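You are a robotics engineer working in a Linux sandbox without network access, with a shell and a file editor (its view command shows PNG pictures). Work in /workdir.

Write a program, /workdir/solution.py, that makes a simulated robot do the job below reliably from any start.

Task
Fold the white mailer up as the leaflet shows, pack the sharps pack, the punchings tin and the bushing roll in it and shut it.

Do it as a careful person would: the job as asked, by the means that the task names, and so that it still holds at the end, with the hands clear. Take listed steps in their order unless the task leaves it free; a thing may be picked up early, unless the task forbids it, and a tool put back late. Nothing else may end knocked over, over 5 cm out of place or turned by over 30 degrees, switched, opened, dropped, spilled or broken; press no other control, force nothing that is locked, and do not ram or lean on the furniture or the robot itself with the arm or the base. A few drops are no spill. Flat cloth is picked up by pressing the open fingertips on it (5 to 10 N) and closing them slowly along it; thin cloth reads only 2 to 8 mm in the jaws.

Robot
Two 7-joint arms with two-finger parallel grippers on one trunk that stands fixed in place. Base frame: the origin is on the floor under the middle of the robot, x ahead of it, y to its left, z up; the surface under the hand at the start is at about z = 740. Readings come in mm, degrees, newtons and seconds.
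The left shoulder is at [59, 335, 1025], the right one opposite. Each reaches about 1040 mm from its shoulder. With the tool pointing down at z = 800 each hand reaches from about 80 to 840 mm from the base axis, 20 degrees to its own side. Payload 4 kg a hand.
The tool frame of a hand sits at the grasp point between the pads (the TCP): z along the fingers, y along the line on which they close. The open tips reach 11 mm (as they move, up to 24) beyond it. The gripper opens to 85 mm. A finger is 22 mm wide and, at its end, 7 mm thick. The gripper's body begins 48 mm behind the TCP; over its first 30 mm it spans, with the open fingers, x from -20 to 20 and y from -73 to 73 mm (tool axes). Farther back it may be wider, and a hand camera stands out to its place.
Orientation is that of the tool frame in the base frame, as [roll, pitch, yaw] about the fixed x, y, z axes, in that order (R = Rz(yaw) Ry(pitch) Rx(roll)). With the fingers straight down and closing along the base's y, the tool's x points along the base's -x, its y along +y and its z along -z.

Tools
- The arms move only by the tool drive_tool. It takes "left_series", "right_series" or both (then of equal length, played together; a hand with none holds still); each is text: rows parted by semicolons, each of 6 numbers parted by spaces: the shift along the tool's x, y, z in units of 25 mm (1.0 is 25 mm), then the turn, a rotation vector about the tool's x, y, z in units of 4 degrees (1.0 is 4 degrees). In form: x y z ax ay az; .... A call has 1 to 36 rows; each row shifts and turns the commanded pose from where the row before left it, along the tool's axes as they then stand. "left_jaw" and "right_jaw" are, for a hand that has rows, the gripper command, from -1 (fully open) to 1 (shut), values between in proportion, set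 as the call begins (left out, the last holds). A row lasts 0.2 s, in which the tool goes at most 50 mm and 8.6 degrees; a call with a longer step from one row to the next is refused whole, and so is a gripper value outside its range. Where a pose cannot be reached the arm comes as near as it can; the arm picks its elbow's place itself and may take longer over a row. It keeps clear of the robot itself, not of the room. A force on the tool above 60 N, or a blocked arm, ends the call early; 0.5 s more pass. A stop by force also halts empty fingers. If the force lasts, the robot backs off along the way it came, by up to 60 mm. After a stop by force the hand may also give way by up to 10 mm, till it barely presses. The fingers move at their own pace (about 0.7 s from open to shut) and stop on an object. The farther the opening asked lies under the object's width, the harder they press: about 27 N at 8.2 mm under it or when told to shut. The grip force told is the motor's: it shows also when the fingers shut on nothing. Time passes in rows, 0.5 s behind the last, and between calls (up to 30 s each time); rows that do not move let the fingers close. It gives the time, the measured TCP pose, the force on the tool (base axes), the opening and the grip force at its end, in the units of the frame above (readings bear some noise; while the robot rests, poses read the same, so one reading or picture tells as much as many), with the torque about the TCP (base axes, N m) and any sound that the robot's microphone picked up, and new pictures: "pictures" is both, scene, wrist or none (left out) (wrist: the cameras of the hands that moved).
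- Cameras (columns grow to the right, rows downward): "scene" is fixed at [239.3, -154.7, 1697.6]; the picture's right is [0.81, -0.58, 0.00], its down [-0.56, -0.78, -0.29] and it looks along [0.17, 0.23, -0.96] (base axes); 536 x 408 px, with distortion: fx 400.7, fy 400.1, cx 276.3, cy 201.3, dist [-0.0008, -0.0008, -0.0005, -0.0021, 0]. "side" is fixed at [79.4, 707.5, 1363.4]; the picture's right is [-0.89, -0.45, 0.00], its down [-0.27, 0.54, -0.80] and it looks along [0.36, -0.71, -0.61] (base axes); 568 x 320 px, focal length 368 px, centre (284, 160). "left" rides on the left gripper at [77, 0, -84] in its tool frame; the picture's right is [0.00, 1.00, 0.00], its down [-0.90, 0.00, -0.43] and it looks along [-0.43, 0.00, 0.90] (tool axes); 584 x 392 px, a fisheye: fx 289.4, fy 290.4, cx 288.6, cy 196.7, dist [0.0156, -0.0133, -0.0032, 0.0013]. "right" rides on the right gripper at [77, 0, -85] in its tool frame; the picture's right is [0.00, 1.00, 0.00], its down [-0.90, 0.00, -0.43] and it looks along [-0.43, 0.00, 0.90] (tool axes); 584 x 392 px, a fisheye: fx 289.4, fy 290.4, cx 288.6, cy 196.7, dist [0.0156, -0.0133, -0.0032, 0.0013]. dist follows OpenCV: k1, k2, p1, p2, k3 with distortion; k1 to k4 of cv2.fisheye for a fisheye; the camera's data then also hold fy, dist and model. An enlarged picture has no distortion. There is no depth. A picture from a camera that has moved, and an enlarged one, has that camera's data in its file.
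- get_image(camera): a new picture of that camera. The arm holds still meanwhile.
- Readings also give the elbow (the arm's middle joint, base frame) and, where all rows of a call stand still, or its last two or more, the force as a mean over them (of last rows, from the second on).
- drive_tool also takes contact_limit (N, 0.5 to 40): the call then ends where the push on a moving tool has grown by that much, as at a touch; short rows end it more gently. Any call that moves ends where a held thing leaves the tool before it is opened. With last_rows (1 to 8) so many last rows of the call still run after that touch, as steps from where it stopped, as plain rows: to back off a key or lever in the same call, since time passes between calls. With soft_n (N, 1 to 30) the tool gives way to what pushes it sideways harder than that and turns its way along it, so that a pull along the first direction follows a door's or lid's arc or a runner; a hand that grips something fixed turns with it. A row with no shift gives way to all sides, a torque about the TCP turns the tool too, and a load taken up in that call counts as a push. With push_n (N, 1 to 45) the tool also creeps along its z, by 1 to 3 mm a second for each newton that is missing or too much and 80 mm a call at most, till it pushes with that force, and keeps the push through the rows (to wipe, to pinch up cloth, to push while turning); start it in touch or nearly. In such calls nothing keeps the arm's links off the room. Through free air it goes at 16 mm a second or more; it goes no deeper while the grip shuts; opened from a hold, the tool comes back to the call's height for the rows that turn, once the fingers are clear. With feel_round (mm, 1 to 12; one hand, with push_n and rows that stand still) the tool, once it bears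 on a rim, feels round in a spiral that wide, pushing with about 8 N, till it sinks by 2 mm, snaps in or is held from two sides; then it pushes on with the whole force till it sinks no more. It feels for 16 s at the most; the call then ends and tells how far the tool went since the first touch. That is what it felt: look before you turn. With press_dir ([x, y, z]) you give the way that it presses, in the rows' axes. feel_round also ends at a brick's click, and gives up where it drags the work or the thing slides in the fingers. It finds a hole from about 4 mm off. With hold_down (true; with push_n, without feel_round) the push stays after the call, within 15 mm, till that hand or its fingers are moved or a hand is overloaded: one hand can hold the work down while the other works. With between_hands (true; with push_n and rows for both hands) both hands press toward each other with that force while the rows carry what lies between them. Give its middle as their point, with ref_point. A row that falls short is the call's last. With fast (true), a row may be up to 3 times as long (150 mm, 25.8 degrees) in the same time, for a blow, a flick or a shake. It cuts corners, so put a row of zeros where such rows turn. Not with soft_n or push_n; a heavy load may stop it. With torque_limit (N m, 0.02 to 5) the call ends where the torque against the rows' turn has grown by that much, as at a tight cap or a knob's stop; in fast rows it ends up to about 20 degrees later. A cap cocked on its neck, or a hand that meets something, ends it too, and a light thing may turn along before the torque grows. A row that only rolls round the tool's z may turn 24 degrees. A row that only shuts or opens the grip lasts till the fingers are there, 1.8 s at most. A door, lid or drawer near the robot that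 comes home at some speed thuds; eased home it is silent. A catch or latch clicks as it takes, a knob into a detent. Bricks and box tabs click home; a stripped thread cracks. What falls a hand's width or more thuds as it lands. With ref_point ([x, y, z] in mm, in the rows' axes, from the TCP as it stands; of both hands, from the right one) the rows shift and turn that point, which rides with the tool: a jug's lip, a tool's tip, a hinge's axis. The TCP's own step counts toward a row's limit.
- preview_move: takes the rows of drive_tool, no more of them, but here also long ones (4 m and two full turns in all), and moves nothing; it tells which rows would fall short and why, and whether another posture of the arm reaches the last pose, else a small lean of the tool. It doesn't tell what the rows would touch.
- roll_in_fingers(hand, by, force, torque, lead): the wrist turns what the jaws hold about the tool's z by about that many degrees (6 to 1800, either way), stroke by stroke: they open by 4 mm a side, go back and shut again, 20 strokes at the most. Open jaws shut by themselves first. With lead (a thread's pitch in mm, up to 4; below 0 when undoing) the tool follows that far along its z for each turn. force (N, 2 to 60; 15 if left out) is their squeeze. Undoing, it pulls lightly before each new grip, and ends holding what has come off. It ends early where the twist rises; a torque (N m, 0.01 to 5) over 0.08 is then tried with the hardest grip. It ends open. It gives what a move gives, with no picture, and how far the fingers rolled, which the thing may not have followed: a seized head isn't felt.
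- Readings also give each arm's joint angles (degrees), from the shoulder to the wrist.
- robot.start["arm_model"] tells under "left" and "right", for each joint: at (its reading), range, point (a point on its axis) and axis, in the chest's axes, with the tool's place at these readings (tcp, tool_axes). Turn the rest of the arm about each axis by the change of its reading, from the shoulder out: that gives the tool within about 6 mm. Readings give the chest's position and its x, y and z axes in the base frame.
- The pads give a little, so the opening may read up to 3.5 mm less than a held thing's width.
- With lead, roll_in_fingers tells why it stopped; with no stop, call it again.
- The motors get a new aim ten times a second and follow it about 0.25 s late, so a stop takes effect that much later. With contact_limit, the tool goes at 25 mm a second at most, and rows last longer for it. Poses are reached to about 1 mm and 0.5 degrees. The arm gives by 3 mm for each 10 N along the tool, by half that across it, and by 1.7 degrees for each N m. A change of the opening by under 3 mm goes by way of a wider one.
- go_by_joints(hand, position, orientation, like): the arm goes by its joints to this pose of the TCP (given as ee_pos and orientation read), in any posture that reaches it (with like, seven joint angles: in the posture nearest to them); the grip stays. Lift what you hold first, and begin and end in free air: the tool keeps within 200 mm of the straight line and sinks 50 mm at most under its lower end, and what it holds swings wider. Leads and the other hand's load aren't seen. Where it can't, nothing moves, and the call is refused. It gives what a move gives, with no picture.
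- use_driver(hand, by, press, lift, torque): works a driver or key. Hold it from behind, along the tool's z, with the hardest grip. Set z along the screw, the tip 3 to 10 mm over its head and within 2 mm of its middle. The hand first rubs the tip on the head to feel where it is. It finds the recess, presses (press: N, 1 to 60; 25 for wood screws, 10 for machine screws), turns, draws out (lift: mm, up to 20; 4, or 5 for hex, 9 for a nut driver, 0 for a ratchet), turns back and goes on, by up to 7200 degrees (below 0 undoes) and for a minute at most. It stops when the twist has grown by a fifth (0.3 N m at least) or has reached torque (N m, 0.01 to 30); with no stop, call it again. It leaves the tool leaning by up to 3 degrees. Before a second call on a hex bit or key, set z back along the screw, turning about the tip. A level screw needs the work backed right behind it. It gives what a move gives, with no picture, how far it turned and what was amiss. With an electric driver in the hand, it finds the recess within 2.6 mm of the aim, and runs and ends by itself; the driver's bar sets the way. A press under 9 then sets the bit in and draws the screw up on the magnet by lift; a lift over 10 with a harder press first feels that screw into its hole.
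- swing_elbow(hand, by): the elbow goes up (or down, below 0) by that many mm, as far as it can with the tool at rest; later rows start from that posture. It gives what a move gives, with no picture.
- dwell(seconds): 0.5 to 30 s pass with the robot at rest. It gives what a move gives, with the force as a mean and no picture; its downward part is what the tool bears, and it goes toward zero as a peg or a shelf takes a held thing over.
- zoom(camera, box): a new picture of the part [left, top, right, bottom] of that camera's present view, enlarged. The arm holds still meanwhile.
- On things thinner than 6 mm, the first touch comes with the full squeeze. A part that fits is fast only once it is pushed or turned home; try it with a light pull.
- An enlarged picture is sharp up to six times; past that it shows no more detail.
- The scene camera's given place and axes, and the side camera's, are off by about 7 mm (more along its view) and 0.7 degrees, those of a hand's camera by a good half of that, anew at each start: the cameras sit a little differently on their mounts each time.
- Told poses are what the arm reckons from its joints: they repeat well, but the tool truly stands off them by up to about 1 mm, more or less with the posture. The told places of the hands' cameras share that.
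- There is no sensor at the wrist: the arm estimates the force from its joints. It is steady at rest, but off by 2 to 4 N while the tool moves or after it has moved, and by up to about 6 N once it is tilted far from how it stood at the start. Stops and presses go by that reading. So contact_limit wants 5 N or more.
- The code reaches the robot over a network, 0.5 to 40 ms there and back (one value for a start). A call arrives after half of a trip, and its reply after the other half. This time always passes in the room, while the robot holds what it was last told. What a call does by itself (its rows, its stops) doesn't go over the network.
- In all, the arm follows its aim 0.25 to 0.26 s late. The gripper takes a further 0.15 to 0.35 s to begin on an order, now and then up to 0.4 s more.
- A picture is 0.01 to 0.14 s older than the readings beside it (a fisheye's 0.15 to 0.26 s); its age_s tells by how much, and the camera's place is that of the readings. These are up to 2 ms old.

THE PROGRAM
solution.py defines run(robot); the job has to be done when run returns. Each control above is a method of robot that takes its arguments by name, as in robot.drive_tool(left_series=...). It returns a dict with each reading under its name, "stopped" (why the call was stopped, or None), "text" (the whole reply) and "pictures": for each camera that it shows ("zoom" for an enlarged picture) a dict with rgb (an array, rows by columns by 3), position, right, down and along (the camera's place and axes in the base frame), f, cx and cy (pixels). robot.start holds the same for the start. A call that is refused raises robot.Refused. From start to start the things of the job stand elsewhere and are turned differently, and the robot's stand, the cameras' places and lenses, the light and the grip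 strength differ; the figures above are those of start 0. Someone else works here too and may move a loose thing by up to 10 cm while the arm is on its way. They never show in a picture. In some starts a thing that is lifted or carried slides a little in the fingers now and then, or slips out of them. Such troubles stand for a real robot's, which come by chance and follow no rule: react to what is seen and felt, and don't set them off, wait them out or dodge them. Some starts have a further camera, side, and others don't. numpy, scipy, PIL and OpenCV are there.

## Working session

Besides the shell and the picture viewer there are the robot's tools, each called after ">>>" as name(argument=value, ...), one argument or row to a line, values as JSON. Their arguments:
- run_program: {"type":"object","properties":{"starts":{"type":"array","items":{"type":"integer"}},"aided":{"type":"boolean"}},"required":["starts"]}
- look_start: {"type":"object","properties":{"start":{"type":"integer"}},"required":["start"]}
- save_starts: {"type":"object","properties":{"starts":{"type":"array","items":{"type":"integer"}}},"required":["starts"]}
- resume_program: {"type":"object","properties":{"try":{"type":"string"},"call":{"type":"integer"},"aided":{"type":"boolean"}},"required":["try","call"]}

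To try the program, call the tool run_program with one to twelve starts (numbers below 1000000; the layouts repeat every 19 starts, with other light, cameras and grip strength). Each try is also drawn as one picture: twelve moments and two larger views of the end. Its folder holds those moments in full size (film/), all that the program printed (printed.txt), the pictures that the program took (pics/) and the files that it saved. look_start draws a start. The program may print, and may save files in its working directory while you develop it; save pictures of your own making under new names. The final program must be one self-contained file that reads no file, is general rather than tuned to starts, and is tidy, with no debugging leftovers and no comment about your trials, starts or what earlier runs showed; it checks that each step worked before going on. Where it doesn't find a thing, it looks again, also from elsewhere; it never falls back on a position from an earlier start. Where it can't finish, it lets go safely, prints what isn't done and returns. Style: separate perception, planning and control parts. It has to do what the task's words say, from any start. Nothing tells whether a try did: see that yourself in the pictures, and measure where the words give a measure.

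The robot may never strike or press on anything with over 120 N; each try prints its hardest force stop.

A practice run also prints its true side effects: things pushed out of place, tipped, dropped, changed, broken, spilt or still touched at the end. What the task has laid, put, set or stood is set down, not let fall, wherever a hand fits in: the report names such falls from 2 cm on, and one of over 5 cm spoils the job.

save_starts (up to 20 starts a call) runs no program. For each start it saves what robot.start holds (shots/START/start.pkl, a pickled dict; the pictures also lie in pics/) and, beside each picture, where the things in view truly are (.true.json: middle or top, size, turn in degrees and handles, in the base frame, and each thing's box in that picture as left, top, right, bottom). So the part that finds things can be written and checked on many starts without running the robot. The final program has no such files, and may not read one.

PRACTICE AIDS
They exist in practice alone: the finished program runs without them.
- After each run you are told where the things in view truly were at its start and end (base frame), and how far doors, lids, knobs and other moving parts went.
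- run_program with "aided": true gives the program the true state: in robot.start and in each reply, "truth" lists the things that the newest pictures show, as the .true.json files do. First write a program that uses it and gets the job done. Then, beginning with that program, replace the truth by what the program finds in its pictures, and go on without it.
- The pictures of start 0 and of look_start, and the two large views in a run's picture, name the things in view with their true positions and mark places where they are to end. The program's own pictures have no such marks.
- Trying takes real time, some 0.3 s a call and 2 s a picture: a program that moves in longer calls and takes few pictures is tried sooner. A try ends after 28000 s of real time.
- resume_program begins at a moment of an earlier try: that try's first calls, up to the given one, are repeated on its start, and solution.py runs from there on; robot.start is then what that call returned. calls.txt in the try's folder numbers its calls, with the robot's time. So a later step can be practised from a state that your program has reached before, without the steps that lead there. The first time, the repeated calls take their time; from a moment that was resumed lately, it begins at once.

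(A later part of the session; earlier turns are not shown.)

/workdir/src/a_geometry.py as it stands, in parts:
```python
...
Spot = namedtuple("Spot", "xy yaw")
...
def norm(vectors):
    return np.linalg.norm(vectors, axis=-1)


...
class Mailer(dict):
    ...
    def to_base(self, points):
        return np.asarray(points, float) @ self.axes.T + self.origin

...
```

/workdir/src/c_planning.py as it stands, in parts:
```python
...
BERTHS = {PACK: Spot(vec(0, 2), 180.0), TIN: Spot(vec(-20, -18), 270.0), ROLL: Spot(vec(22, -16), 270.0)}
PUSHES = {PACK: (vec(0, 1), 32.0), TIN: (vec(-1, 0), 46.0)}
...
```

```bash
cd /workdir; cat src/d_control.py; cat dev/build.py dev/dry.py dev/ed.py dev/sum.sh dev/lg.sh
```

```text
# ---------------------------------------------------------------------------------------------
# Control
# ---------------------------------------------------------------------------------------------


class Trouble(Exception):
    """A step did not work."""


class Slipped(Trouble):
    """What the fingers held has left them."""


def swing_between(hand, a, b):
    """The turn from one pose to another. In a half turn the camera passes on the side away from
    the shoulder, where the wrist has no stop."""
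    swing = rotvec_of(a.axes.T @ b.axes)
    if norm(swing) > 150 and (a.axes @ turn(swing / 2))[:2, 0] @ (a.position - shoulder(hand))[:2] < 0:
        return swing * (1 - 360 / norm(swing))
    return swing


def interpolate(paths, step):
    """Splits the hands' paths into equally many rows of at most this length and 8 degrees."""
    rows = {hand: [] for hand in paths}
    for k in range(1, max(len(path) for path in paths.values())):
        legs = {}
        for hand, path in paths.items():
            a, b = path[min(k - 1, len(path) - 1)], path[min(k, len(path) - 1)]
            legs[hand] = a, b.position - a.position, swing_between(hand, a, b)
        count = int(np.ceil(max(max(norm(shift) / step, norm(swing) / 8, 1) for _, shift, swing in legs.values())))
        for hand, (a, shift, swing) in legs.items():
            rows[hand] += [Pose(a.position + t * shift, a.axes @ turn(t * swing))
                           for t in np.arange(1, count + 1) / count]
    return rows


def series_text(poses):
    rows = [(*(a.axes.T @ (b.position - a.position) / 25), *(rotvec_of(a.axes.T @ b.axes) / 4))
            for a, b in zip(poses, poses[1:])]
    return ";".join(" ".join(f"{value:.5f}" for value in row) for row in rows)


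class Hands:
    """Moves the arms through absolute poses and keeps track of what they were last told."""

    STIFFNESS = vec(1.5, 1.5, 2.6)                    # N/mm at the fingertips
    POSTURE = [-10, 30, -40, 85, 18, 72, 55]          # elbow up, wrist in the middle of its range

    def __init__(self, robot):
        self.robot, self.reading = robot, robot.start
        self.aim = {hand: self.pose(hand) for hand in SIDES}
        self.opening = {hand: self.width(hand) for hand in SIDES}
        self.trail = {hand: [] for hand in SIDES}     # the way back to where the hand was last clear
        self.pressing = {}                            # the pose from which a hand began to press
        self.clicks = 0

    def pose(self, hand):
        axes = Rotation.from_euler("xyz", self.reading[f"{hand}_orientation"], degrees=True).as_matrix()
        return Pose(vec(*self.reading[f"{hand}_ee_pos"]), axes)

    def force(self, hand):
        return vec(*self.reading[f"{hand}_contact_force"])

    def width(self, hand):
        return self.reading[f"{hand}_width"]

    def note(self, reading):
        self.reading = reading
        self.clicks += reading["text"].count("click")

    def take_posture(self, hand, pose):
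        orientation = Rotation.from_matrix(pose.axes).as_euler("xyz", degrees=True)
        self.note(self.robot.go_by_joints(hand=hand, position=pose.position.tolist(),
                                          orientation=orientation.tolist(), like=self.POSTURE))
        self.aim[hand] = self.pose(hand)
        self.mark_clear(hand)

    def mark_clear(self, *hands):
        """These hands are free to rise: they need never back out farther than to here."""
        self.trail.update({hand: [] for hand in hands})

    def move(self, hand, path, opening=None, **options):
        return self.move_together({hand: path}, {} if opening is None else {hand: opening}, **options)

    def move_together(self, paths, openings=None, step=40.0, touch=None, carrying=False):
        """Follows the paths at `step` mm a row. With `touch` (N) it ends at a touch and gives True."""
        self.opening.update(openings or {})
        rows = interpolate({hand: [self.aim[hand], *path] for hand, path in paths.items()}, step)
        while any(rows.values()):
            order = {f"{hand}_series": series_text([self.aim[hand], *poses[:36]]) for hand, poses in rows.items()}
            for hand, opening in (openings or {}).items():
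                order[f"{hand}_jaw"] = float(np.clip(1 - opening / 42.5, -1, 1))
            if touch:
                order["contact_limit"] = touch
            self.note(self.robot.drive_tool(**order))
            text = self.reading["text"]
            stopped = self.reading["stopped"] or text.partition("out of reach")[2].partition("\n")[0]
            row = re.search(r"row (\d+)", stopped)
            done = min(int(row.group(1)) if row else 36, *(len(poses) for poses in rows.values()))
            for hand, poses in rows.items():
                self.trail[hand] += [(self.opening[hand], pose) for pose in [self.aim[hand], *poses[:done - 1]]]
                self.aim[hand], rows[hand] = poses[done - 1], poses[done:]
            if not stopped:
                continue
            wanted, self.aim = self.aim, {hand: self.pose(hand) for hand in SIDES}
            if "held thing" in stopped:
                if carrying:
                    self.mark_clear(*paths)
                    raise Slipped("it slipped out of the fingers")
                self.move_together({hand: [pose] for hand, pose in wanted.items()}, openings, step=10)
            elif touch and self.reading["stopped"]:
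                return True
            else:
                raise Trouble(f"an arm could not go on ({stopped.strip(', ')})")
        return False

    def grip(self, hand, opening):
        """Sets the jaws, waits for them and gives the opening that they reach."""
        self.move(hand, [self.aim[hand]] * 2, opening)
        return self.width(hand)

    def wait(self, seconds):
        self.note(self.robot.dwell(seconds=seconds))

    def press(self, hand, push):
        """From just over a surface, bears on it with this force and stays so."""
        self.pressing[hand], free = self.aim[hand], self.force(hand)
        self.move(hand, [raised(self.aim[hand], push[2] / self.STIFFNESS[2] - HOVER)], step=6)
        for _ in range(3):
            excess = self.force(hand) - free + push
            if np.all(np.abs(excess) < (1.5, 1.5, 4)):
                break
            self.move(hand, [shifted(self.aim[hand], np.clip(excess / self.STIFFNESS, -8, 8))], step=6)
        if self.force(hand)[2] - free[2] < -0.4 * push[2]:
            raise Trouble("the pressing finger found nothing under it")

    def lift_off(self, *hands):
        paths = {hand: [self.pressing.pop(hand)] for hand in hands if hand in self.pressing}
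        if paths:
            self.move_together(paths, step=8)

    def back_out(self, hand):
        """Goes back the way that the hand came, with the jaws as they were on it."""
        self.pressing.pop(hand, None)
        for opening, stretch in groupby(self.trail[hand][::-1], key=lambda entry: entry[0]):
            self.grip(hand, opening)
            self.move(hand, [pose for _, pose in stretch])
        self.mark_clear(hand)


# usage: build.py final | [fix=1] [to=N] [from=RUN:STEP] [tries=N]
import sys,glob,pickle
src='\n\n\n'.join(open(f).read().strip() for f in sorted(glob.glob('/workdir/src/*.py')))+'\n'
if sys.argv[1:]!=['final']:
    o=dict(a.split('=') for a in sys.argv[1:]); o={k:int(v) if v.isdigit() else v for k,v in o.items()}
    if 'from' in o:
        d,st=o['from'].split(':'); o['from']=fn=glob.glob(f'/workdir/runs/{d}*/s{st}.pkl')[0]; print('resume',fn.split('/')[3],'call',dict(pickle.load(open(fn,'rb'))[1])['n'])
    src+=open('/workdir/dev/wrap.py').read()+f'OPT={o!r}\n'
    if 'tries' in o: src+=f'Job.ATTEMPTS={o["tries"]}\n'
    if 'patch' in o: src+=open('/workdir/dev/'+o['patch']).read()
open('/workdir/solution.py','w').write(src)
exec(open('/workdir/dev/off.py').read())
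def require(c,m): pass
for s in map(int,sys.argv[1:]):
    st=pickle.load(open(f'shots/{s}/start.pkl','rb'))
    class R:
        start=st; Refused=KeyboardInterrupt; z=dict(st); t=0; far=0; near=999; n=0
        def get_image(s,camera): R.n+=1; return st
        def dwell(s,seconds): R.t+=seconds; return dict(s.z)
        def go_by_joints(s,hand,position,orientation,like): s.z[hand+'_ee_pos']=position; s.z[hand+'_orientation']=orientation; return dict(s.z)
        def drive_tool(s,**k):
            for h,sg in SIDES.items():
                if h+'_series' not in k: continue
                p=vec(*s.z[h+'_ee_pos']); A=Rotation.from_euler('xyz',s.z[h+'_orientation'],degrees=True).as_matrix()
                rows=[np.array(r.split(),float) for r in k[h+'_series'].split(';')]; assert len(rows)<=36
                for r in rows:
                    assert norm(r[:3])<=2 and norm(r[3:])<=2.15; p=p+A@r[:3]*25; A=A@turn(r[3:]*4)
                    d=norm(p-310*A[:,2]-vec(59,-335*sg,1025)); R.far=max(R.far,d); R.near=min(R.near,d)
                s.z[h+'_ee_pos']=p; s.z[h+'_orientation']=Rotation.from_matrix(A).as_euler('xyz',degrees=True)
                if h+'_jaw' in k: s.z[h+'_width']=(1-k[h+'_jaw'])*42.5
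            R.t+=0.5+0.2*len(rows); return dict(s.z)
    def press(s,h,push): s.pressing[h]=s.aim[h]
    Hands.press=press; j=Job(R())
    for i,(w,f) in enumerate(j.steps()):
        R.far=0;R.near=999; f(); "pack" in w and print({i.name:j.plan().local(p) for i,p in j.spots.items()})
        if R.far>700 or R.near<300: print(s,w,round(R.near),round(R.far))
        j.eyes.follow=lambda v,m,l,o=():Fit(m,1,99); j.eyes.settle=j.eyes.locate=lambda v,m,*a,**k:Fit(m,1,99); j.eyes.find_near=lambda v,i,xy:Spot(xy,j.spots[i].yaw if norm(xy-j.spots[i].xy)<9 else 90); j.eyes.find_on_desk=lambda v,i,d:j.spots[i]
    print(s,'t',R.t,'pics',R.n)

A,B,C,D,E=['/workdir/src/%s.py'%n for n in ('a_geometry','b_perception','c_planning','d_control','e_job')]
def sub(f,a,b):
    s=open(f).read(); assert s.count(a)==1,(f,a,s.count(a)); open(f,'w').write(s.replace(a,b))
def between(f,a,b,new):
    s=open(f).read(); i=s.index(a); j=s.index(b,i); open(f,'w').write(s[:i]+new+s[j:])
# trouble summary: sum.sh RUNNUMBER
for d in /workdir/runs/$1_*; do echo "--- $(basename $d) $(tail -1 $d/log.txt) held:$(grep -c 'held thing' $d/log.txt) clicks:$(grep -c 'click' $d/log.txt) minsup:$(grep -oE 'fol [0-9.]+' $d/log.txt | sort | head -2 | cut -c5- | tr '\n' ' ')"; grep -E 'PRINT|OVERR|Error|!!|None' $d/log.txt | grep -v 'held thing\|click' | sed -E 's/ +/ /g' | cut -c1-170; done
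# compact log: lg.sh RUN [fromstep]
sed -n "/^== ${2:-0} /,\$p" /workdir/runs/$1/log.txt | grep -v -- '-> True' | sed -E 's/ +/ /g; s/^ ([0-9]+) (fol|loc|set) ([^ ]+) \[[^]]*\]/\1 \3/; s/stopped in row ([0-9]+) \((.)[a-z]+ hand\): the held thing left the tool/held \2\1/; s/array//; s/\[ /[/g' | cut -c1-170
```

```bash
cd /workdir; cat src/e_job.py
```

```text
# ---------------------------------------------------------------------------------------------
# The job
# ---------------------------------------------------------------------------------------------


def require(condition, complaint):
    if not condition:
        raise Trouble(complaint)


def folds(panel, low, high):
    return [{panel: angle} for angle in np.arange(low, high + 1, 3.0)]


LID_STATES = [{"lid": lid, "tuck flap": 88 if lid > 64 else 48} for lid in range(-40, 100, 2)]


class Job:
    """The steps of the job. Each looks at what is left to do, does it and checks it, so that a
    step that fails can simply be taken again. Between steps a hand either stands by or holds."""

    ATTEMPTS, SLIPS = 4, 10                        # of one step, before the job is given up

    def __init__(self, robot):
        self.robot, self.hands, self.eyes = robot, Hands(robot), Eyes(robot)
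        self.mailer, self.desk, self.spots = Mailer(x=np.mean(WORKSPACE[0])), None, {}
        self.loose = set()                         # panels that are bent but not yet held fast
        self.held_at = None
        self.failures = 0                          # of the present step

    def steps(self):
        steps = [("find the mailer and the things", self.survey),
                 ("lay the blank square", self.square_up),
                 ("fold up the front wall", self.fold_front_wall),
                 ("fold up the back wall", self.fold_back_wall)]
        for side, end in (("right", "back"), ("right", "front"), ("left", "front"), ("left", "back")):
            steps.append((f"fold in the {side} {end} ear", partial(self.fold_ear, side, end)))
        steps += [(f"roll and lock the {side} side", partial(self.fold_side, side)) for side in ("left", "right")]
        steps += [(f"fold in the {side} lid wing", partial(self.fold_wing, side)) for side in ("right", "left")]
        steps += [("fold the tuck flap", self.fold_tuck_flap)]
        steps += [(f"pack the {item.name}", partial(self.pack, item)) for item in ITEMS]
        return steps + [("shut the lid", self.shut_lid)]

    def attempt(self, what, step):
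        self.failures = slips = 0
        while self.failures < self.ATTEMPTS and slips < self.SLIPS:
            try:
                step()
                return True
            except (Trouble, self.robot.Refused) as trouble:
                print(f"Could not {what}: {trouble}")
                if isinstance(trouble, Slipped):
                    slips += 1
                else:
                    self.failures += 1
                self.withdraw()
        return False

    def withdraw(self):
        """Lets go safely: each hand undoes its last moves, the holding one last, and stands by."""
        for hand in sorted(SIDES, key=lambda hand: hand in self.hands.pressing):
            for action in (self.hands.back_out, self.stand_by) if self.desk else ():
                try:
                    action(hand)
                except (Trouble, self.robot.Refused) as trouble:
                    print(f"While the {hand} hand withdrew: {trouble}")

    def plan(self, side="right"):
        return Plan(self.mailer, side)

    # Looking

    def look(self, cameras=CAMERAS):
        self.hands.wait(0.5)
        return self.eyes.look(self.hands.reading, cameras)

    def track(self, options=(), cameras=SIDES):
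        """Looks how the mailer now lies and is folded; gives how far it has shifted."""
        before, views = self.mailer.origin, self.look(cameras)
        fit = self.eyes.follow(views, self.mailer, sorted(self.loose), options)
        if not fit.sound:
            views = self.look()
            found = self.eyes.locate(views, self.mailer, 60).mailer
            fit = self.eyes.follow(views, found, sorted(self.loose), options)
            require(fit.sound, "the mailer does not look as it should")
        self.mailer = fit.mailer
        return norm(self.mailer.origin - before)

    def expect(self, angles):
        self.mailer.update(angles)
        self.loose.update(angles)

    def measure(self, panel, expected, low, high):
        """The angle at which a panel has come to rest."""
        self.expect({panel: expected})
        self.track(folds(panel, low, high))
        return self.mailer[panel]

    def survey(self):
        first_views = self.look()
        rough = self.eyes.locate(first_views, self.mailer, 180, CAMERAS)
        middle = rough.mailer["y"] if rough.sound else 100 * self.failures - 50
        for hand, s in SIDES.items():
            self.hands.take_posture(hand, Pose(vec(440, middle - 200 * s, 980), tool(90 * s)))
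        views = self.look()
        fit = self.eyes.locate(views, rough.mailer, 180, CAMERAS)
        require(fit.sound, "no flat white blank is to be seen")
        self.mailer, self.desk = fit.mailer, self.eyes.desk(first_views + views, fit.mailer)
        for item in ITEMS:
            self.find(item, first_views + views)

    def find(self, item, views=None):
        """Looks for an item all over the desk, from one place after another."""
        for lookout in [None] + lookouts(self.mailer, self.desk):
            if lookout:
                self.hands.move("right", [lookout])
            spot = self.eyes.find_on_desk(self.look() if lookout or not views else views, item, self.desk)
            if spot:
                self.spots[item] = spot
                return spot
        raise Trouble(f"the {item.name} is not to be seen")

    def calibrate(self):
        """Finds how the cameras sit on their mounts, from the flat blank seen from several places."""
        views = []
        for poses in zip(*(self.plan(hand).viewpoints() for hand in SIDES)):
            self.hands.move_together({hand: [pose] for hand, pose in zip(SIDES, poses)})
            views += self.look(SIDES)
        views += self.look(["scene"])
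        fit = self.eyes.locate(views, self.mailer, 180)
        require(fit.count > 100, "the blank is not to be seen")
        for hand in SIDES:
            own = self.eyes.settle([view for view in views if view.camera == hand], fit.mailer, [hand])
            require(own.sound, "the blank does not look as it should")
        self.mailer = self.eyes.settle(views, fit.mailer, ["scene"]).mailer
        return views

    # Holding

    def stand_by(self, *hands):
        square = self.mailer.but({"yaw": SQUARE_YAW})
        self.hands.lift_off(*hands)
        self.hands.mark_clear(*hands)
        self.hands.move_together({hand: Plan(square, hand).way_to_standby(self.hands.aim[hand]) for hand in hands})
        self.hands.mark_clear(*hands)

    def lower(self, hand, pose, **options):
        require(not self.hands.move(hand, [pose], touch=12, **options), "the hand met something on its way down")

    def hold(self, side, place):
        """The other hand presses the mailer to the table for the work on this side."""
        hand = other(side)
        if hand not in self.hands.pressing or self.held_at != place:
            if self.hands.pressing:
                self.stand_by(*self.hands.pressing)
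            pose, opening, _ = self.plan(side).hold(place)
            self.hands.move(hand, [raised(pose, 80)], opening)
            self.track()
            pose, _, push = self.plan(side).hold(place)
            self.hands.move(hand, [raised(pose, 65)])
            self.lower(hand, pose)
            self.hands.press(hand, push)
            self.held_at = place

    # Laying out

    def square_up(self):
        """Slides the blank to where both hands can work on it, after clearing its way."""
        if self.failures:
            self.survey()
        goal = work_place(self.mailer, self.desk, self.spots)
        route = blank_route(self.mailer, goal, self.desk)
        for item in ITEMS:
            if working_room(route, item, self.spots[item]) < 0:
                self.set_aside(item, parking_spot(item, route, self.desk, self.spots))
        self.slide_blank(goal, cage_corners(route))
        views = self.calibrate()
        self.stand_by(*SIDES)
        require(norm(self.mailer.origin - goal.origin) < 10 and abs(wrap(self.mailer["yaw"] - SQUARE_YAW)) < 5,
                "it did not follow the fingers")
        for item in ITEMS:
            require(working_room([self.mailer], item, self.find(item, views)) > -8, f"the {item.name} is in the way")
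        self.stand_by("right")

    def slide_blank(self, goal, corners):
        def cage(states, *gap_and_height):
            return {hand: [cage_pose(state, hand, corners[hand], *gap_and_height) for state in states] for hand in SIDES}

        self.hands.move_together(cage([self.mailer], 10, 80), dict.fromkeys(SIDES, 0))
        require(self.track() < 25, "it has been moved")
        route = blank_route(self.mailer, goal, self.desk)
        self.hands.move_together(cage(route[:1], 10, 10))
        self.hands.move_together(cage(route[:1], 10), step=6)
        self.hands.move_together(cage(route, 1.5), step=10)
        self.hands.move_together(cage(route[-1:], 7, 2), step=6)
        self.hands.move_together(cage(route[-1:], 7, 60))
        self.hands.mark_clear(*SIDES)
        self.mailer = route[-1].but({"yaw": SQUARE_YAW})

    def set_aside(self, item, spot):
        plan = self.plan()
        place = plan.local(spot)
        self.pick_up(item, place.yaw)
        self.carry([raised(self.hands.aim["right"], 26), plan.grasp(place, 30, item.width)])
        self.set_down(item, plan, place, 0)
        self.spots[item] = spot

    # Folding

    def lift_edge(self, side, paths):
        """`paths` makes a plan's way there, stroke and way off for a given push."""
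        self.hands.move(side, paths(self.plan(side))[0][:1], 0)
        self.track(cameras=[side])
        way_there, stroke, way_off = paths(self.plan(side))
        self.hands.move(side, way_there)
        self.hands.move(side, stroke, step=6)
        self.hands.move(side, way_off, step=12)
        self.hands.mark_clear(side)

    def fold_front_wall(self):
        self.hold("right", "behind the front wall")
        if self.mailer["front wall"] < 18:
            self.lift_edge("right", partial(Plan.front_lift, push=11 + self.failures))
            require(self.measure("front wall", 30, 0, 60) > 18, "its edge slipped off the finger")
        way_in, way_out = self.plan().front_overfold(155 + 2 * self.failures)
        self.hands.move("right", way_in[:1], 0)
        self.hands.move("right", way_in[1:], step=15)
        self.hands.wait(8)
        self.hands.move("right", way_out)
        self.stand_by("right")
        self.expect({"left front ear": -12, "right front ear": -12})
        require(self.measure("front wall", 88, 0, 120) > 80, "it sprang back")

    def fold_back_wall(self):
        if self.mailer["back wall"] < 15 and self.mailer["right lid wing"] < 25:
            self.hold("right", "on the lid")
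            self.hands.move("right", [raised(self.plan().wing_lift(0)[0][0], 40)])
            self.lift_edge("right", partial(Plan.wing_lift, push=10 + self.failures))
            self.hands.move("right", [raised(self.hands.aim["right"], 50)])
            require(self.measure("right lid wing", 36, 0, 75) > 25, "the lid's wing slipped off the finger")
        self.hold("right", "out of the back wall's way")
        way_in, way_out = self.plan().back_overfold(156 + self.failures)
        self.pinch("right", way_in[0], 32, 41)
        self.hands.move("right", way_in)
        self.hands.wait(8)
        self.hands.move("right", way_out)
        self.unpinch("right", 32, 56)
        self.stand_by("right")
        self.expect({"back wall": 83, "lid": -31, "right lid wing": 12, "left back ear": -14, "right back ear": -14})
        self.track([{"back wall": back, "lid": lid} for back in range(65, 100, 6) for lid in range(-50, -10, 3)],
                   ["right", "scene"])
        require(self.mailer["back wall"] > 76, "it sprang back")

    def pinch(self, hand, pose, opening, run_up):
        self.hands.move(hand, [backed(pose, run_up + 40), backed(pose, run_up)], opening)
        self.hands.move(hand, [pose], step=20)
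        require(1 < self.hands.grip(hand, 0) < 6, "the jaws missed the card")

    def unpinch(self, hand, opening, distance):
        self.hands.grip(hand, opening)
        self.hands.move(hand, [backed(self.hands.aim[hand], distance)])
        self.hands.mark_clear(hand)

    def crease_flap(self, side, paths, opening, top):
        way_there, sweep, creasing, way_off = paths(opening, top)
        self.hands.move(side, way_there, opening)
        self.hands.move(side, sweep + [creasing], step=12)
        self.hands.grip(side, Plan.crease_opening(top))
        self.hands.wait(4 + 2 * self.failures)
        self.hands.grip(side, opening)
        self.hands.move(side, way_off, step=15)
        self.stand_by(side)

    def fold_ear(self, side, end):
        self.hold(side, "on the floor")
        self.track(cameras=[side])
        self.crease_flap(side, partial(self.plan(side).ear_fold, end), 34, 157 + 4 * self.failures)
        require(self.measure(f"{side} {end} ear", 90, -45, 135) > 80, "it sprang back")

    def fold_side(self, side):
        outer, *_ = strips = [f"{side} {strip}" for strip in ("outer wall", "wall top", "inner wall")]
        self.hold(side, "on the floor")
        if self.mailer[outer] < 10:
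            self.lift_edge(side, partial(Plan.shoulder_lift, push=6 + self.failures))
            require(self.measure(outer, 17, 0, 45) > 10, "its edge slipped off the finger")
        if self.mailer[outer] < 80:
            self.hands.clicks = 0
            self.roll_side(side)
        else:
            self.hands.move(side, [self.plan(side).astride(10, height) for height in (80, 24)], 23)
        self.lock_side(side)
        locked = dict(zip(strips, (90, 88, 91)))
        self.mailer.update(locked)
        self.loose -= {outer, f"{side} front ear", f"{side} back ear"}
        self.track([locked] + [dict(zip(strips, (a, 57, b))) for a in range(35, 70, 3) for b in (25, 37, 49)])
        require(self.mailer[outer] > 80, "it sprang open")
        require(self.hands.clicks, "its tabs did not click home")

    def roll_side(self, side):
        plan = self.plan(side)
        if self.mailer[f"{side} wall top"] < 20:
            way_there, arc, way_back = plan.side_raise()
            roll = plan.side_roll(52)
            self.hands.move(side, way_there, 0)
            self.hands.move(side, arc, step=15)
            self.hands.move(side, way_back + roll[:1])
        else:
            roll = plan.side_regrip(52)
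            self.hands.move(side, roll[:1])
        self.hands.grip(side, 52)
        self.hands.move(side, roll[1:], step=15)
        for opening, pose in plan.side_close():
            self.hands.grip(side, opening)
            self.hands.move(side, [pose])

    def lock_side(self, side):
        """Squeezes the double wall shut, lifting a little so that its tabs slide over the floor,
        then draws them down into their slots and presses them home."""
        plan, width = self.plan(side), self.hands.width(side)
        for _ in range(8):
            self.hands.move(side, [plan.astride(max(width - 6, 10), 24)])
            self.hands.grip(side, max(width - 8, 0))
            self.hands.move(side, [plan.astride(max(width - 10, 10), 28)] * 3, 0)
            width = self.hands.width(side)
            if width < 10.2:
                break
            self.hands.grip(side, width + 1)
        self.hands.move(side, [plan.astride(10, 17)], 0, step=4)
        self.hands.move(side, [plan.astride(10, 21)])
        self.unpinch(side, 22, 58)
        if width < 12:
            self.hands.grip(side, 0)
            self.hands.move(side, [plan.over_tabs()])
            self.hands.press(side, -22 * EZ)
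        self.stand_by(side)

    def fold_wing(self, side):
        wing = f"{side} lid wing"
        self.hold(side, "on the floor")
        self.track(cameras=[side])
        plan = self.plan(side)
        if self.mailer[wing] < 45:
            grip = partial(plan.wing_grip, tilt=plan.lid_tilt + 4)
            self.pinch(side, grip(0), 60, 90)
            self.hands.move(side, [grip(a) for a in (*range(8, 121, 8), *range(112, 55, -8))])
            self.unpinch(side, 38, 60)
        self.crease_flap(side, plan.wing_fold, 38, 162 + 3 * self.failures)
        require(self.measure(wing, 94, 0, 135) > 88, "it sprang back")

    def fold_tuck_flap(self):
        self.hold("left", "on the floor")
        plan = self.plan("left")
        grip = partial(plan.tuck_grip, tilt=plan.lid_tilt)
        start = self.mailer["tuck flap"]
        self.pinch("left", grip(start), 60, 80)
        self.hands.move("left", [grip(a) for a in (*np.linspace(start, 104 + 8 * self.failures, 14), *range(96, 47, -8))])
        self.unpinch("left", 38, 90)
        self.stand_by("left", "right")
        require(self.measure("tuck flap", 50, 0, 90) > 38, "it sprang back")

    # Packing

    def in_box(self, item):
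        return np.all(np.abs(self.plan().local(self.spots[item]).xy) < (FLOOR_X, FLOOR_Y))

    def obstacles(self, item):
        others = {thing: spot for thing, spot in self.spots.items() if thing is not item}
        return self.plan().obstacles(self.desk, others)

    def pick_up(self, item, liked):
        """Comes down over the item, looking again on the way, and grips it."""
        height = 110
        for _ in range(6):
            grasp, opening, room = self.plan().choose_grasp(item, self.spots[item], self.obstacles(item), liked)
            require(room > 0, "the fingers have no room round it")
            self.hands.move("right", [self.plan().grasp(grasp, h, item.width) for h in (max(height, 45), height)], opening)
            if height == GRIP_HEIGHT:
                require(abs(self.hands.grip("right", 0) - item.width) < 5, "the jaws missed it")
                return grasp
            before = self.spots[item]
            self.spots[item] = self.eyes.find_near(self.look(["right"]), item, before.xy)
            if not self.spots[item]:
                self.spots[item] = before
                self.hands.move("right", [self.plan().grasp(grasp, 110, item.width)])
                self.find(item)
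                height = 110
            else:
                height = 45 if height == 110 else GRIP_HEIGHT
        raise Trouble("it is not where it seemed to be")

    def carry(self, path, **options):
        self.hands.move("right", path, carrying=True, **options)

    def set_down(self, item, plan, place, floor):
        self.lower("right", plan.grasp(place, floor + GRIP_HEIGHT + 7, item.width), carrying=True)
        self.carry([plan.grasp(place, floor + GRIP_HEIGHT - 0.8, item.width)], step=5)
        self.hands.grip("right", item.width + 6)
        self.hands.mark_clear("right")
        self.hands.move("right", [plan.grasp(place, 70, item.width)])
        self.hands.mark_clear("right")

    def pack(self, item):
        self.track()
        self.find(item)
        if not self.in_box(item):
            self.put_in(item)
        if self.plan().shortfall(item, self.spots[item]) > 6:
            self.push_aside(item)

    def put_in(self, item):
        berth = self.plan().choose_berth(item, self.obstacles(item))
        require(berth, "there is no room for it in the box")
        grasp = self.pick_up(item, berth.yaw)
        self.carry(self.plan().way_to_gate(grasp, berth.yaw, 30, item.width))
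        self.carry([self.plan().gate(berth.yaw, 74, item.width)])
        self.track()
        plan = self.plan()
        self.carry([plan.gate(berth.yaw, 74, item.width), plan.grasp(berth, 74, item.width)])
        self.set_down(item, plan, berth, 2 * HALF_CARD)
        self.check_packed(item)

    def push_aside(self, item):
        self.hold("right", "on the far side wall")
        self.check_packed(item)
        way_there, behind, stroke = self.plan().push(item, self.spots[item])
        self.hands.move("right", way_there, 0)
        self.lower("right", behind)
        self.hands.move("right", stroke, step=12)
        self.stand_by("right")
        self.stand_by("left")
        self.check_packed(item)
        require(self.plan().shortfall(item, self.spots[item]) < 6, "it did not slide aside")

    def check_packed(self, item):
        self.stand_by("right")
        self.track()
        spot = self.eyes.find_near(self.look(), item, self.mailer.origin[:2], 90)
        require(spot, "it is not to be seen in the box")
        self.spots[item] = spot
        require(self.in_box(item), "it lies outside the box")

    # Shutting

    def shut_lid(self):
        self.hold("right", "on the far side wall")
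        self.track()
        if self.mailer["tuck flap"] < 80:
            self.tuck_lid()
        else:
            self.hands.move("right", self.plan().lid_press(58)[1][::-1], 58)
        press, way_off = self.plan().lid_press(58)
        self.hands.move("right", press, step=6)
        self.hands.wait(8)
        self.hands.move("right", way_off)
        self.stand_by("right")
        self.stand_by("left")
        self.mailer.update({"back wall": 89, "lid": 91, "tuck flap": 88})
        self.loose = {"back wall", "lid"}
        self.track(LID_STATES)
        require(self.plan().lid_tilt > 86, "it did not stay down")

    def tuck_lid(self):
        if self.failures:
            self.track(LID_STATES, CAMERAS)
        if self.plan().lid_tilt > -10:
            self.hands.move("right", self.plan().lid_open(), 0, step=20)
            self.stand_by("right")
            self.measure("lid", -20, -40, 50)
        way_there, stroke = self.plan().lid_close(58)
        self.hands.move("right", way_there, 58)
        require(not self.hands.move("right", stroke, touch=18), "it jammed")


def run(robot):
    job = Job(robot)
    steps = job.steps()
    for index, (what, step) in enumerate(steps):
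        if not job.attempt(what, step):
            print("Not done:", "; ".join(what for what, _ in steps[index:]))
            return
    print("The mailer is folded, packed and shut.")
```

```bash
cd /workdir; cat dev/wrap.py; cat dev/off.py; cat dev/p_shut.py; cat dev/mv.sh
```

```text
# ======== DEV WRAPPER ========
import pickle, time, traceback
np.set_printoptions(precision=1, suppress=True, linewidth=200)
_LOG = open('log.txt', 'w')
_print = print
def log(*a): _print(*a, file=_LOG, flush=True)
def print(*a): log('PRINT', *a)
SH = {'x':'x','y':'y','yaw':'yaw','front wall':'F','back wall':'B','lid':'lid','tuck flap':'tuck','left front ear':'LFe','left back ear':'LBe','right front ear':'RFe','right back ear':'RBe',
 'left outer wall':'Lo','left wall top':'Lt','left inner wall':'Li','right outer wall':'Ro','right wall top':'Rt','right inner wall':'Ri','left lid wing':'Lw','right lid wing':'Rw'}
class Count:
    def __init__(s, r): s._r=r; s.n=0; s.start=r.start; s.Refused=r.Refused; s.T={}; s.fresh={}; s.t=0; s.calls=open('moves.txt','w')
    def __getattr__(s, k):
        def f(**kw):
            s.n+=1; z=getattr(s._r,k)(**kw); s.t=z.get('time_s',s.t)
            if k!='get_image': s.fresh={}
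            for t in z.get('truth',[]): s.T[t['name']]=t; s.fresh[t['name']]=t
            if k!='get_image':
                extra=[l for l in z['text'].split('\n') if not l.startswith(('time_s','left_','right_','chest','left joints','right joints','stops so far'))]
                if extra and k=='drive_tool': log('  ',s.n,'!!',' | '.join(extra).replace('; the commanded pose is now the measured one','')[:200])
                m=JOB.mailer; o=[]
                for h in SIDES:
                    R=Rotation.from_euler('xyz',z[h+'_orientation'],degrees=True).as_matrix()
                    o.append('%s%s %s F%s w%.1f'%(h[0],'*' if h+'_series' in kw else ' ',m.to_local(z[h+'_ee_pos']+R@TIP),np.array(z[h+'_contact_force'])@m.axes,z[h+'_width']))
                _print(s.n,'%.0f'%s.t,k[:5],*o,file=s.calls,flush=True)
            return z
        return f
_vi=View.__init__
def _init(s,camera,picture,mount,table,reading):
    _vi(s,camera,picture,mount,table,reading); s.raw=(camera,{**s.lens,'table':table,'png':cv2.imencode('.png',picture['rgb'])[1]},{k:v for k,v in reading.items() if k not in('pictures','truth')})
View.__init__=_init
def true_state(T):
    t={k:T['white mailer '+k]['now'] for k in SH if 'white mailer '+k in T}
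    if 'white mailer' in T: m=T['white mailer']; t.update(x=m['centre'][0],y=m['centre'][1],yaw=m['yaw'])
    return t
def spy(name):
    g=getattr(Eyes,name)
    def f(s,views,*a,**k):
        mounts={c:m.copy() for c,m in s.mounts.items()}; r=g(s,views,*a,**k)
        plain=[dict(x) if isinstance(x,Mailer) else tuple(x) if isinstance(x,tuple) else x for x in a]
        if OPT.get('save',1): pickle.dump(dict(views=[v.raw for v in views],mounts=mounts,args=plain,kw=k,truth=dict(ROB.T),fresh=list(ROB.fresh),step=STEP),open('p%04d_%s_%s.pkl'%(ROB.n,name,a[0].name[:2] if isinstance(a[0],Item) else ''),'wb'))
        if isinstance(r,Fit):
            t=true_state(ROB.fresh); m=r.mailer
            e={k:wrap(m[k]-v) if k=='yaw' else m[k]-v for k,v in t.items()}
            show=[k for k in SH if k not in('x','y','yaw') and (abs(e.get(k,0))>4 or abs(m[k]-OLD.get(k,0))>4)]; OLD.update({k:m[k] for k in show})
            log('  ',ROB.n,name[:3],'%.2f/%d'%r[1:],vec(m['x'],m['y'],m['yaw']),'e',vec(*[e.get(k,np.nan) for k in('x','y','yaw')]) if t else '',*['%s=%.0f'%(SH[k],m[k])+('(%.0f)'%t[k] if k in t else '') for k in show])
            bad={k:t[k] for k in e if abs(e[k])>(6 if k in('x','y') else 3 if k=='yaw' else 12)}
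            if OPT.get('fix') and name=='follow' and (bad or not r.sound):
                log('   OVERRIDE',[SH[k] for k in bad]); r=Fit(m.but(t if set(bad)&{'x','y','yaw'} else bad),1.,999)
        else:
            t=ROB.T.get(a[0].name); log('  ',ROB.n,name,a[0].name,r and (r.xy,round(r.yaw)),'score %.2f'%SCORE[0],*(['e',r.xy-t['centre'][:2] if r else t['centre'],t.get('tilt')] if t else []))
        return r
    setattr(Eyes,name,f)
_find=Eyes.find; SCORE=[0]; OLD={}
def _f(*a,**k):
    r=_find(*a,**k); SCORE[0]=r[1]; return r
Eyes.find=staticmethod(_f)
for _n in ('follow','settle','find_near','find_on_desk'): spy(_n)
def _plain(x):
    if isinstance(x,Mailer): return ('@M',dict(x))
    if isinstance(x,tuple) and hasattr(x,'_fields'): return ('@N',type(x).__name__,[_plain(v) for v in x])
    if isinstance(x,dict): return ('@D',[(_plain(k),_plain(v)) for k,v in x.items()])
    if isinstance(x,(list,tuple)): return type(x)(_plain(v) for v in x)
    return x
def _back(x):
    if isinstance(x,tuple) and x and isinstance(x[0],str):
        if x[0]=='@M': return Mailer(x[1])
        if x[0]=='@N':
            v=globals()[x[1]](*[_back(v) for v in x[2]]); return next(i for i in ITEMS if i.name==v.name) if x[1]=='Item' else v
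        if x[0]=='@D': return {_back(k):_back(v) for k,v in x[1]}
    if isinstance(x,(list,tuple)): return type(x)(_back(v) for v in x)
    return x
def run(robot):
    global ROB,JOB,STEP
    ROB=Count(robot); first=0
    if OPT.get('from'): ROB.start={**robot.start,'pictures':{}}; z=_back(pickle.load(open(OPT['from'],'rb'))); ROB.start={**z['hands']['reading'],'pictures':{c:{'rgb':np.zeros((2,2,3))} for c in CAMERAS}}
    JOB=job=Job(ROB); parts=dict(job=job,hands=job.hands,eyes=job.eyes)
    if OPT.get('from'):
        ROB.n=z['n']; ROB.T=z['T']; first=z['next']
        for k,o in parts.items(): o.__dict__.update(z[k])
        if not job.eyes.tables: job.eyes.tables={c:vec(.15,.28,4.95) for c in CAMERAS}
    for i,(STEP,step) in list(enumerate(job.steps()))[first:OPT.get('to',99)+1]:
        t=time.process_time(); log('==',i,STEP)
        try: ok=job.attempt(STEP,step)
        except Exception: log(traceback.format_exc()); _print('crash'); return
        log('   ->',ok,'n',ROB.n,'t%.0f cpu%.0f'%(ROB.t,time.process_time()-t))
        if not ok: _print('Not done:',STEP); return
        pickle.dump(_plain(dict(n=ROB.n,T=ROB.T,next=i+1,**{k:{a:v for a,v in o.__dict__.items() if a not in('robot','hands','eyes')} for k,o in parts.items()})),open('s%d.pkl'%i,'wb'))
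import glob,pickle,sys,time
exec('\n'.join(open(f).read() for f in sorted(glob.glob('/workdir/src/*.py'))))
np.set_printoptions(precision=1,suppress=True,linewidth=200)
SH = {'x':'x','y':'y','yaw':'yaw','front wall':'F','back wall':'B','lid':'lid','tuck flap':'tuck','left front ear':'LFe','left back ear':'LBe','right front ear':'RFe','right back ear':'RBe',
 'left outer wall':'Lo','left wall top':'Lt','left inner wall':'Li','right outer wall':'Ro','right wall top':'Rt','right inner wall':'Ri','left lid wing':'Lw','right lid wing':'Rw'}
def true_state(T):
    t={k:T['white mailer '+k]['now'] for k in SH if 'white mailer '+k in T}
    if 'white mailer' in T: m=T['white mailer']; t.update(x=m['centre'][0],y=m['centre'][1],yaw=m['yaw'])
    return Mailer(t)
class NoRobot: start={'pictures':{c:{'rgb':np.zeros((2,2,3))} for c in CAMERAS}}
def load(f,e=None):
    z=pickle.load(open(glob.glob(f)[0],'rb'))
    if e is None: e=Eyes(NoRobot()); e.mounts.update(z['mounts'])
    V=[]
    for c,p,r in z['views']:
        if c=='side': continue
        rgb=cv2.imdecode(p['png'],1); V.append(View(c,{**p,'rgb':rgb},e.mounts[c],p['table'] if 'table' in p else table_tone(rgb),r)); V[-1].rgb=rgb
    return e,V,z
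def draw(v,m,k=2,crop=True):
    im=cv2.resize(v.rgb,None,fx=k,fy=k,interpolation=cv2.INTER_CUBIC)[...,::-1].copy(); ed=expected_edges(v,m)
    if not len(ed.point): return im
    c=edge_contrast(v,ed,vec(-1,-.5,0,.5,1))[0].max(1); P=(v.project(ed.point)+.5)*k-.5
    for p,q in zip(P,c): cv2.circle(im,tuple(np.int32(p*16)),20,(0,160,0) if q>.13 else (0,0,255),-1,cv2.LINE_AA,4)
    return im
exec(open('/workdir/dev/fine.py').read())
_mv=Hands.move
def _m(s,h,path,*a,**k):
    if traceback.extract_stack()[-2].name!='shut_lid' or not k.get("step"): return _mv(s,h,path,*a,**k)
    for part in ([path[:-9]] if len(path)>9 else [])+[[p] for p in path[-9:]]:
        _mv(s,h,part,*a,**k); ROB.get_image(camera='right'); t=true_state(ROB.T); m=JOB.mailer; p=s.pose(h); q=s.pose('left')
        b,l,u=t['back wall'],t['lid'],t['tuck flap']; d=lambda a:vec(cos(a),sin(a))
        log(' ',b,l,u,'F',t['front wall'],'edge',vec(59,1.4)+58*d(b)+114.7*d(b+l)+51*d(b+l+u),m.to_local(p.position+p.axes@TIP)[1:],(s.force(h)@m.axes)[1:],m.to_local(q.position+q.axes@TIP),s.force('left')@m.axes,s.width('left'))
Hands.move=_m
# mv.sh RUN from to hand(l|r)
awk -v a=$2 -v b=$3 '$1>=a && $1<=b && $3!="dwell"' /workdir/runs/$1/moves.txt | sed -E 's/ +/ /g; s/\[ /[/g' | if [ $4 = l ]; then sed -E 's/ [0-9]+ drive//; s/ r.? ?\[.*//'; else sed -E 's/ [0-9]+ drive l.* w[0-9.]+ r/ r/'; fi
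```

```bash
cd /workdir; python - <<'E'
s=open('dev/dry.py').read()
s=s.replace("j.eyes.find_near=lambda v,i,xy:Spot(xy,j.spots[i].yaw if norm(xy-j.spots[i].xy)<9 else 90)","j.eyes.find_near=fn")
s=s.replace("    for i,(w,f) in enumerate","""    cnt={}
    def fn(v,i,xy,within=25):
        if within<50: return Spot(xy,j.spots[i].yaw)
        cnt[i]=cnt.get(i,0)+1; p=BERTHS[i].xy.copy()
        if cnt[i]>2: p=p+PUSHES[i][0]*(PUSHES[i][1]-PUSHES[i][0]@p)
        return Spot(j.mailer.to_base([*p,0])[:2],90)
    for i,(w,f) in enumerate""")
open('dev/dry.py','w').write(s)
E
python dev/dry.py 4 15
```

```text
4 lay the blank square 260 661
4 fold up the back wall 273 650
4 fold in the right back ear 245 469
4 roll and lock the left side 249 434
{'sharps pack': Spot(xy=array([ 0., 32.]), yaw=180.0), 'punchings tin': Spot(xy=array([ 230., -115.]), yaw=270.0), 'bushing roll': Spot(xy=array([235., 225.]), yaw=90.0)}
4 pack the sharps pack 295 606
{'sharps pack': Spot(xy=array([ 0., 32.]), yaw=180.0), 'punchings tin': Spot(xy=array([-46., -18.]), yaw=180.0), 'bushing roll': Spot(xy=array([235., 225.]), yaw=90.0)}
4 pack the punchings tin 295 612
{'sharps pack': Spot(xy=array([ 0., 32.]), yaw=180.0), 'punchings tin': Spot(xy=array([-46., -18.]), yaw=180.0), 'bushing roll': Spot(xy=array([ 22., -16.]), yaw=180.0)}
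4 shut the lid 295 654
4 t 555.9999999999992 pics 145
15 fold in the right back ear 274 485
15 fold in the right front ear 294 417
15 roll and lock the left side 277 419
{'sharps pack': Spot(xy=array([ 0., 32.]), yaw=180.0), 'punchings tin': Spot(xy=array([277.5, -17.5]), yaw=90.0), 'bushing roll': Spot(xy=array([347.5, -62.5]), yaw=90.0)}
15 pack the sharps pack 294 652
{'sharps pack': Spot(xy=array([ 0., 32.]), yaw=180.0), 'punchings tin': Spot(xy=array([-46., -18.]), yaw=180.0), 'bushing roll': Spot(xy=array([347.5, -62.5]), yaw=90.0)}
15 pack the punchings tin 294 582
{'sharps pack': Spot(xy=array([ 0., 32.]), yaw=180.0), 'punchings tin': Spot(xy=array([-46., -18.]), yaw=180.0), 'bushing roll': Spot(xy=array([ 22., -16.]), yaw=180.0)}
15 shut the lid 294 644
15 t 546.5999999999992 pics 143
```

```bash
cd /workdir; python dev/build.py fix=0
```

```text
(no output)
```

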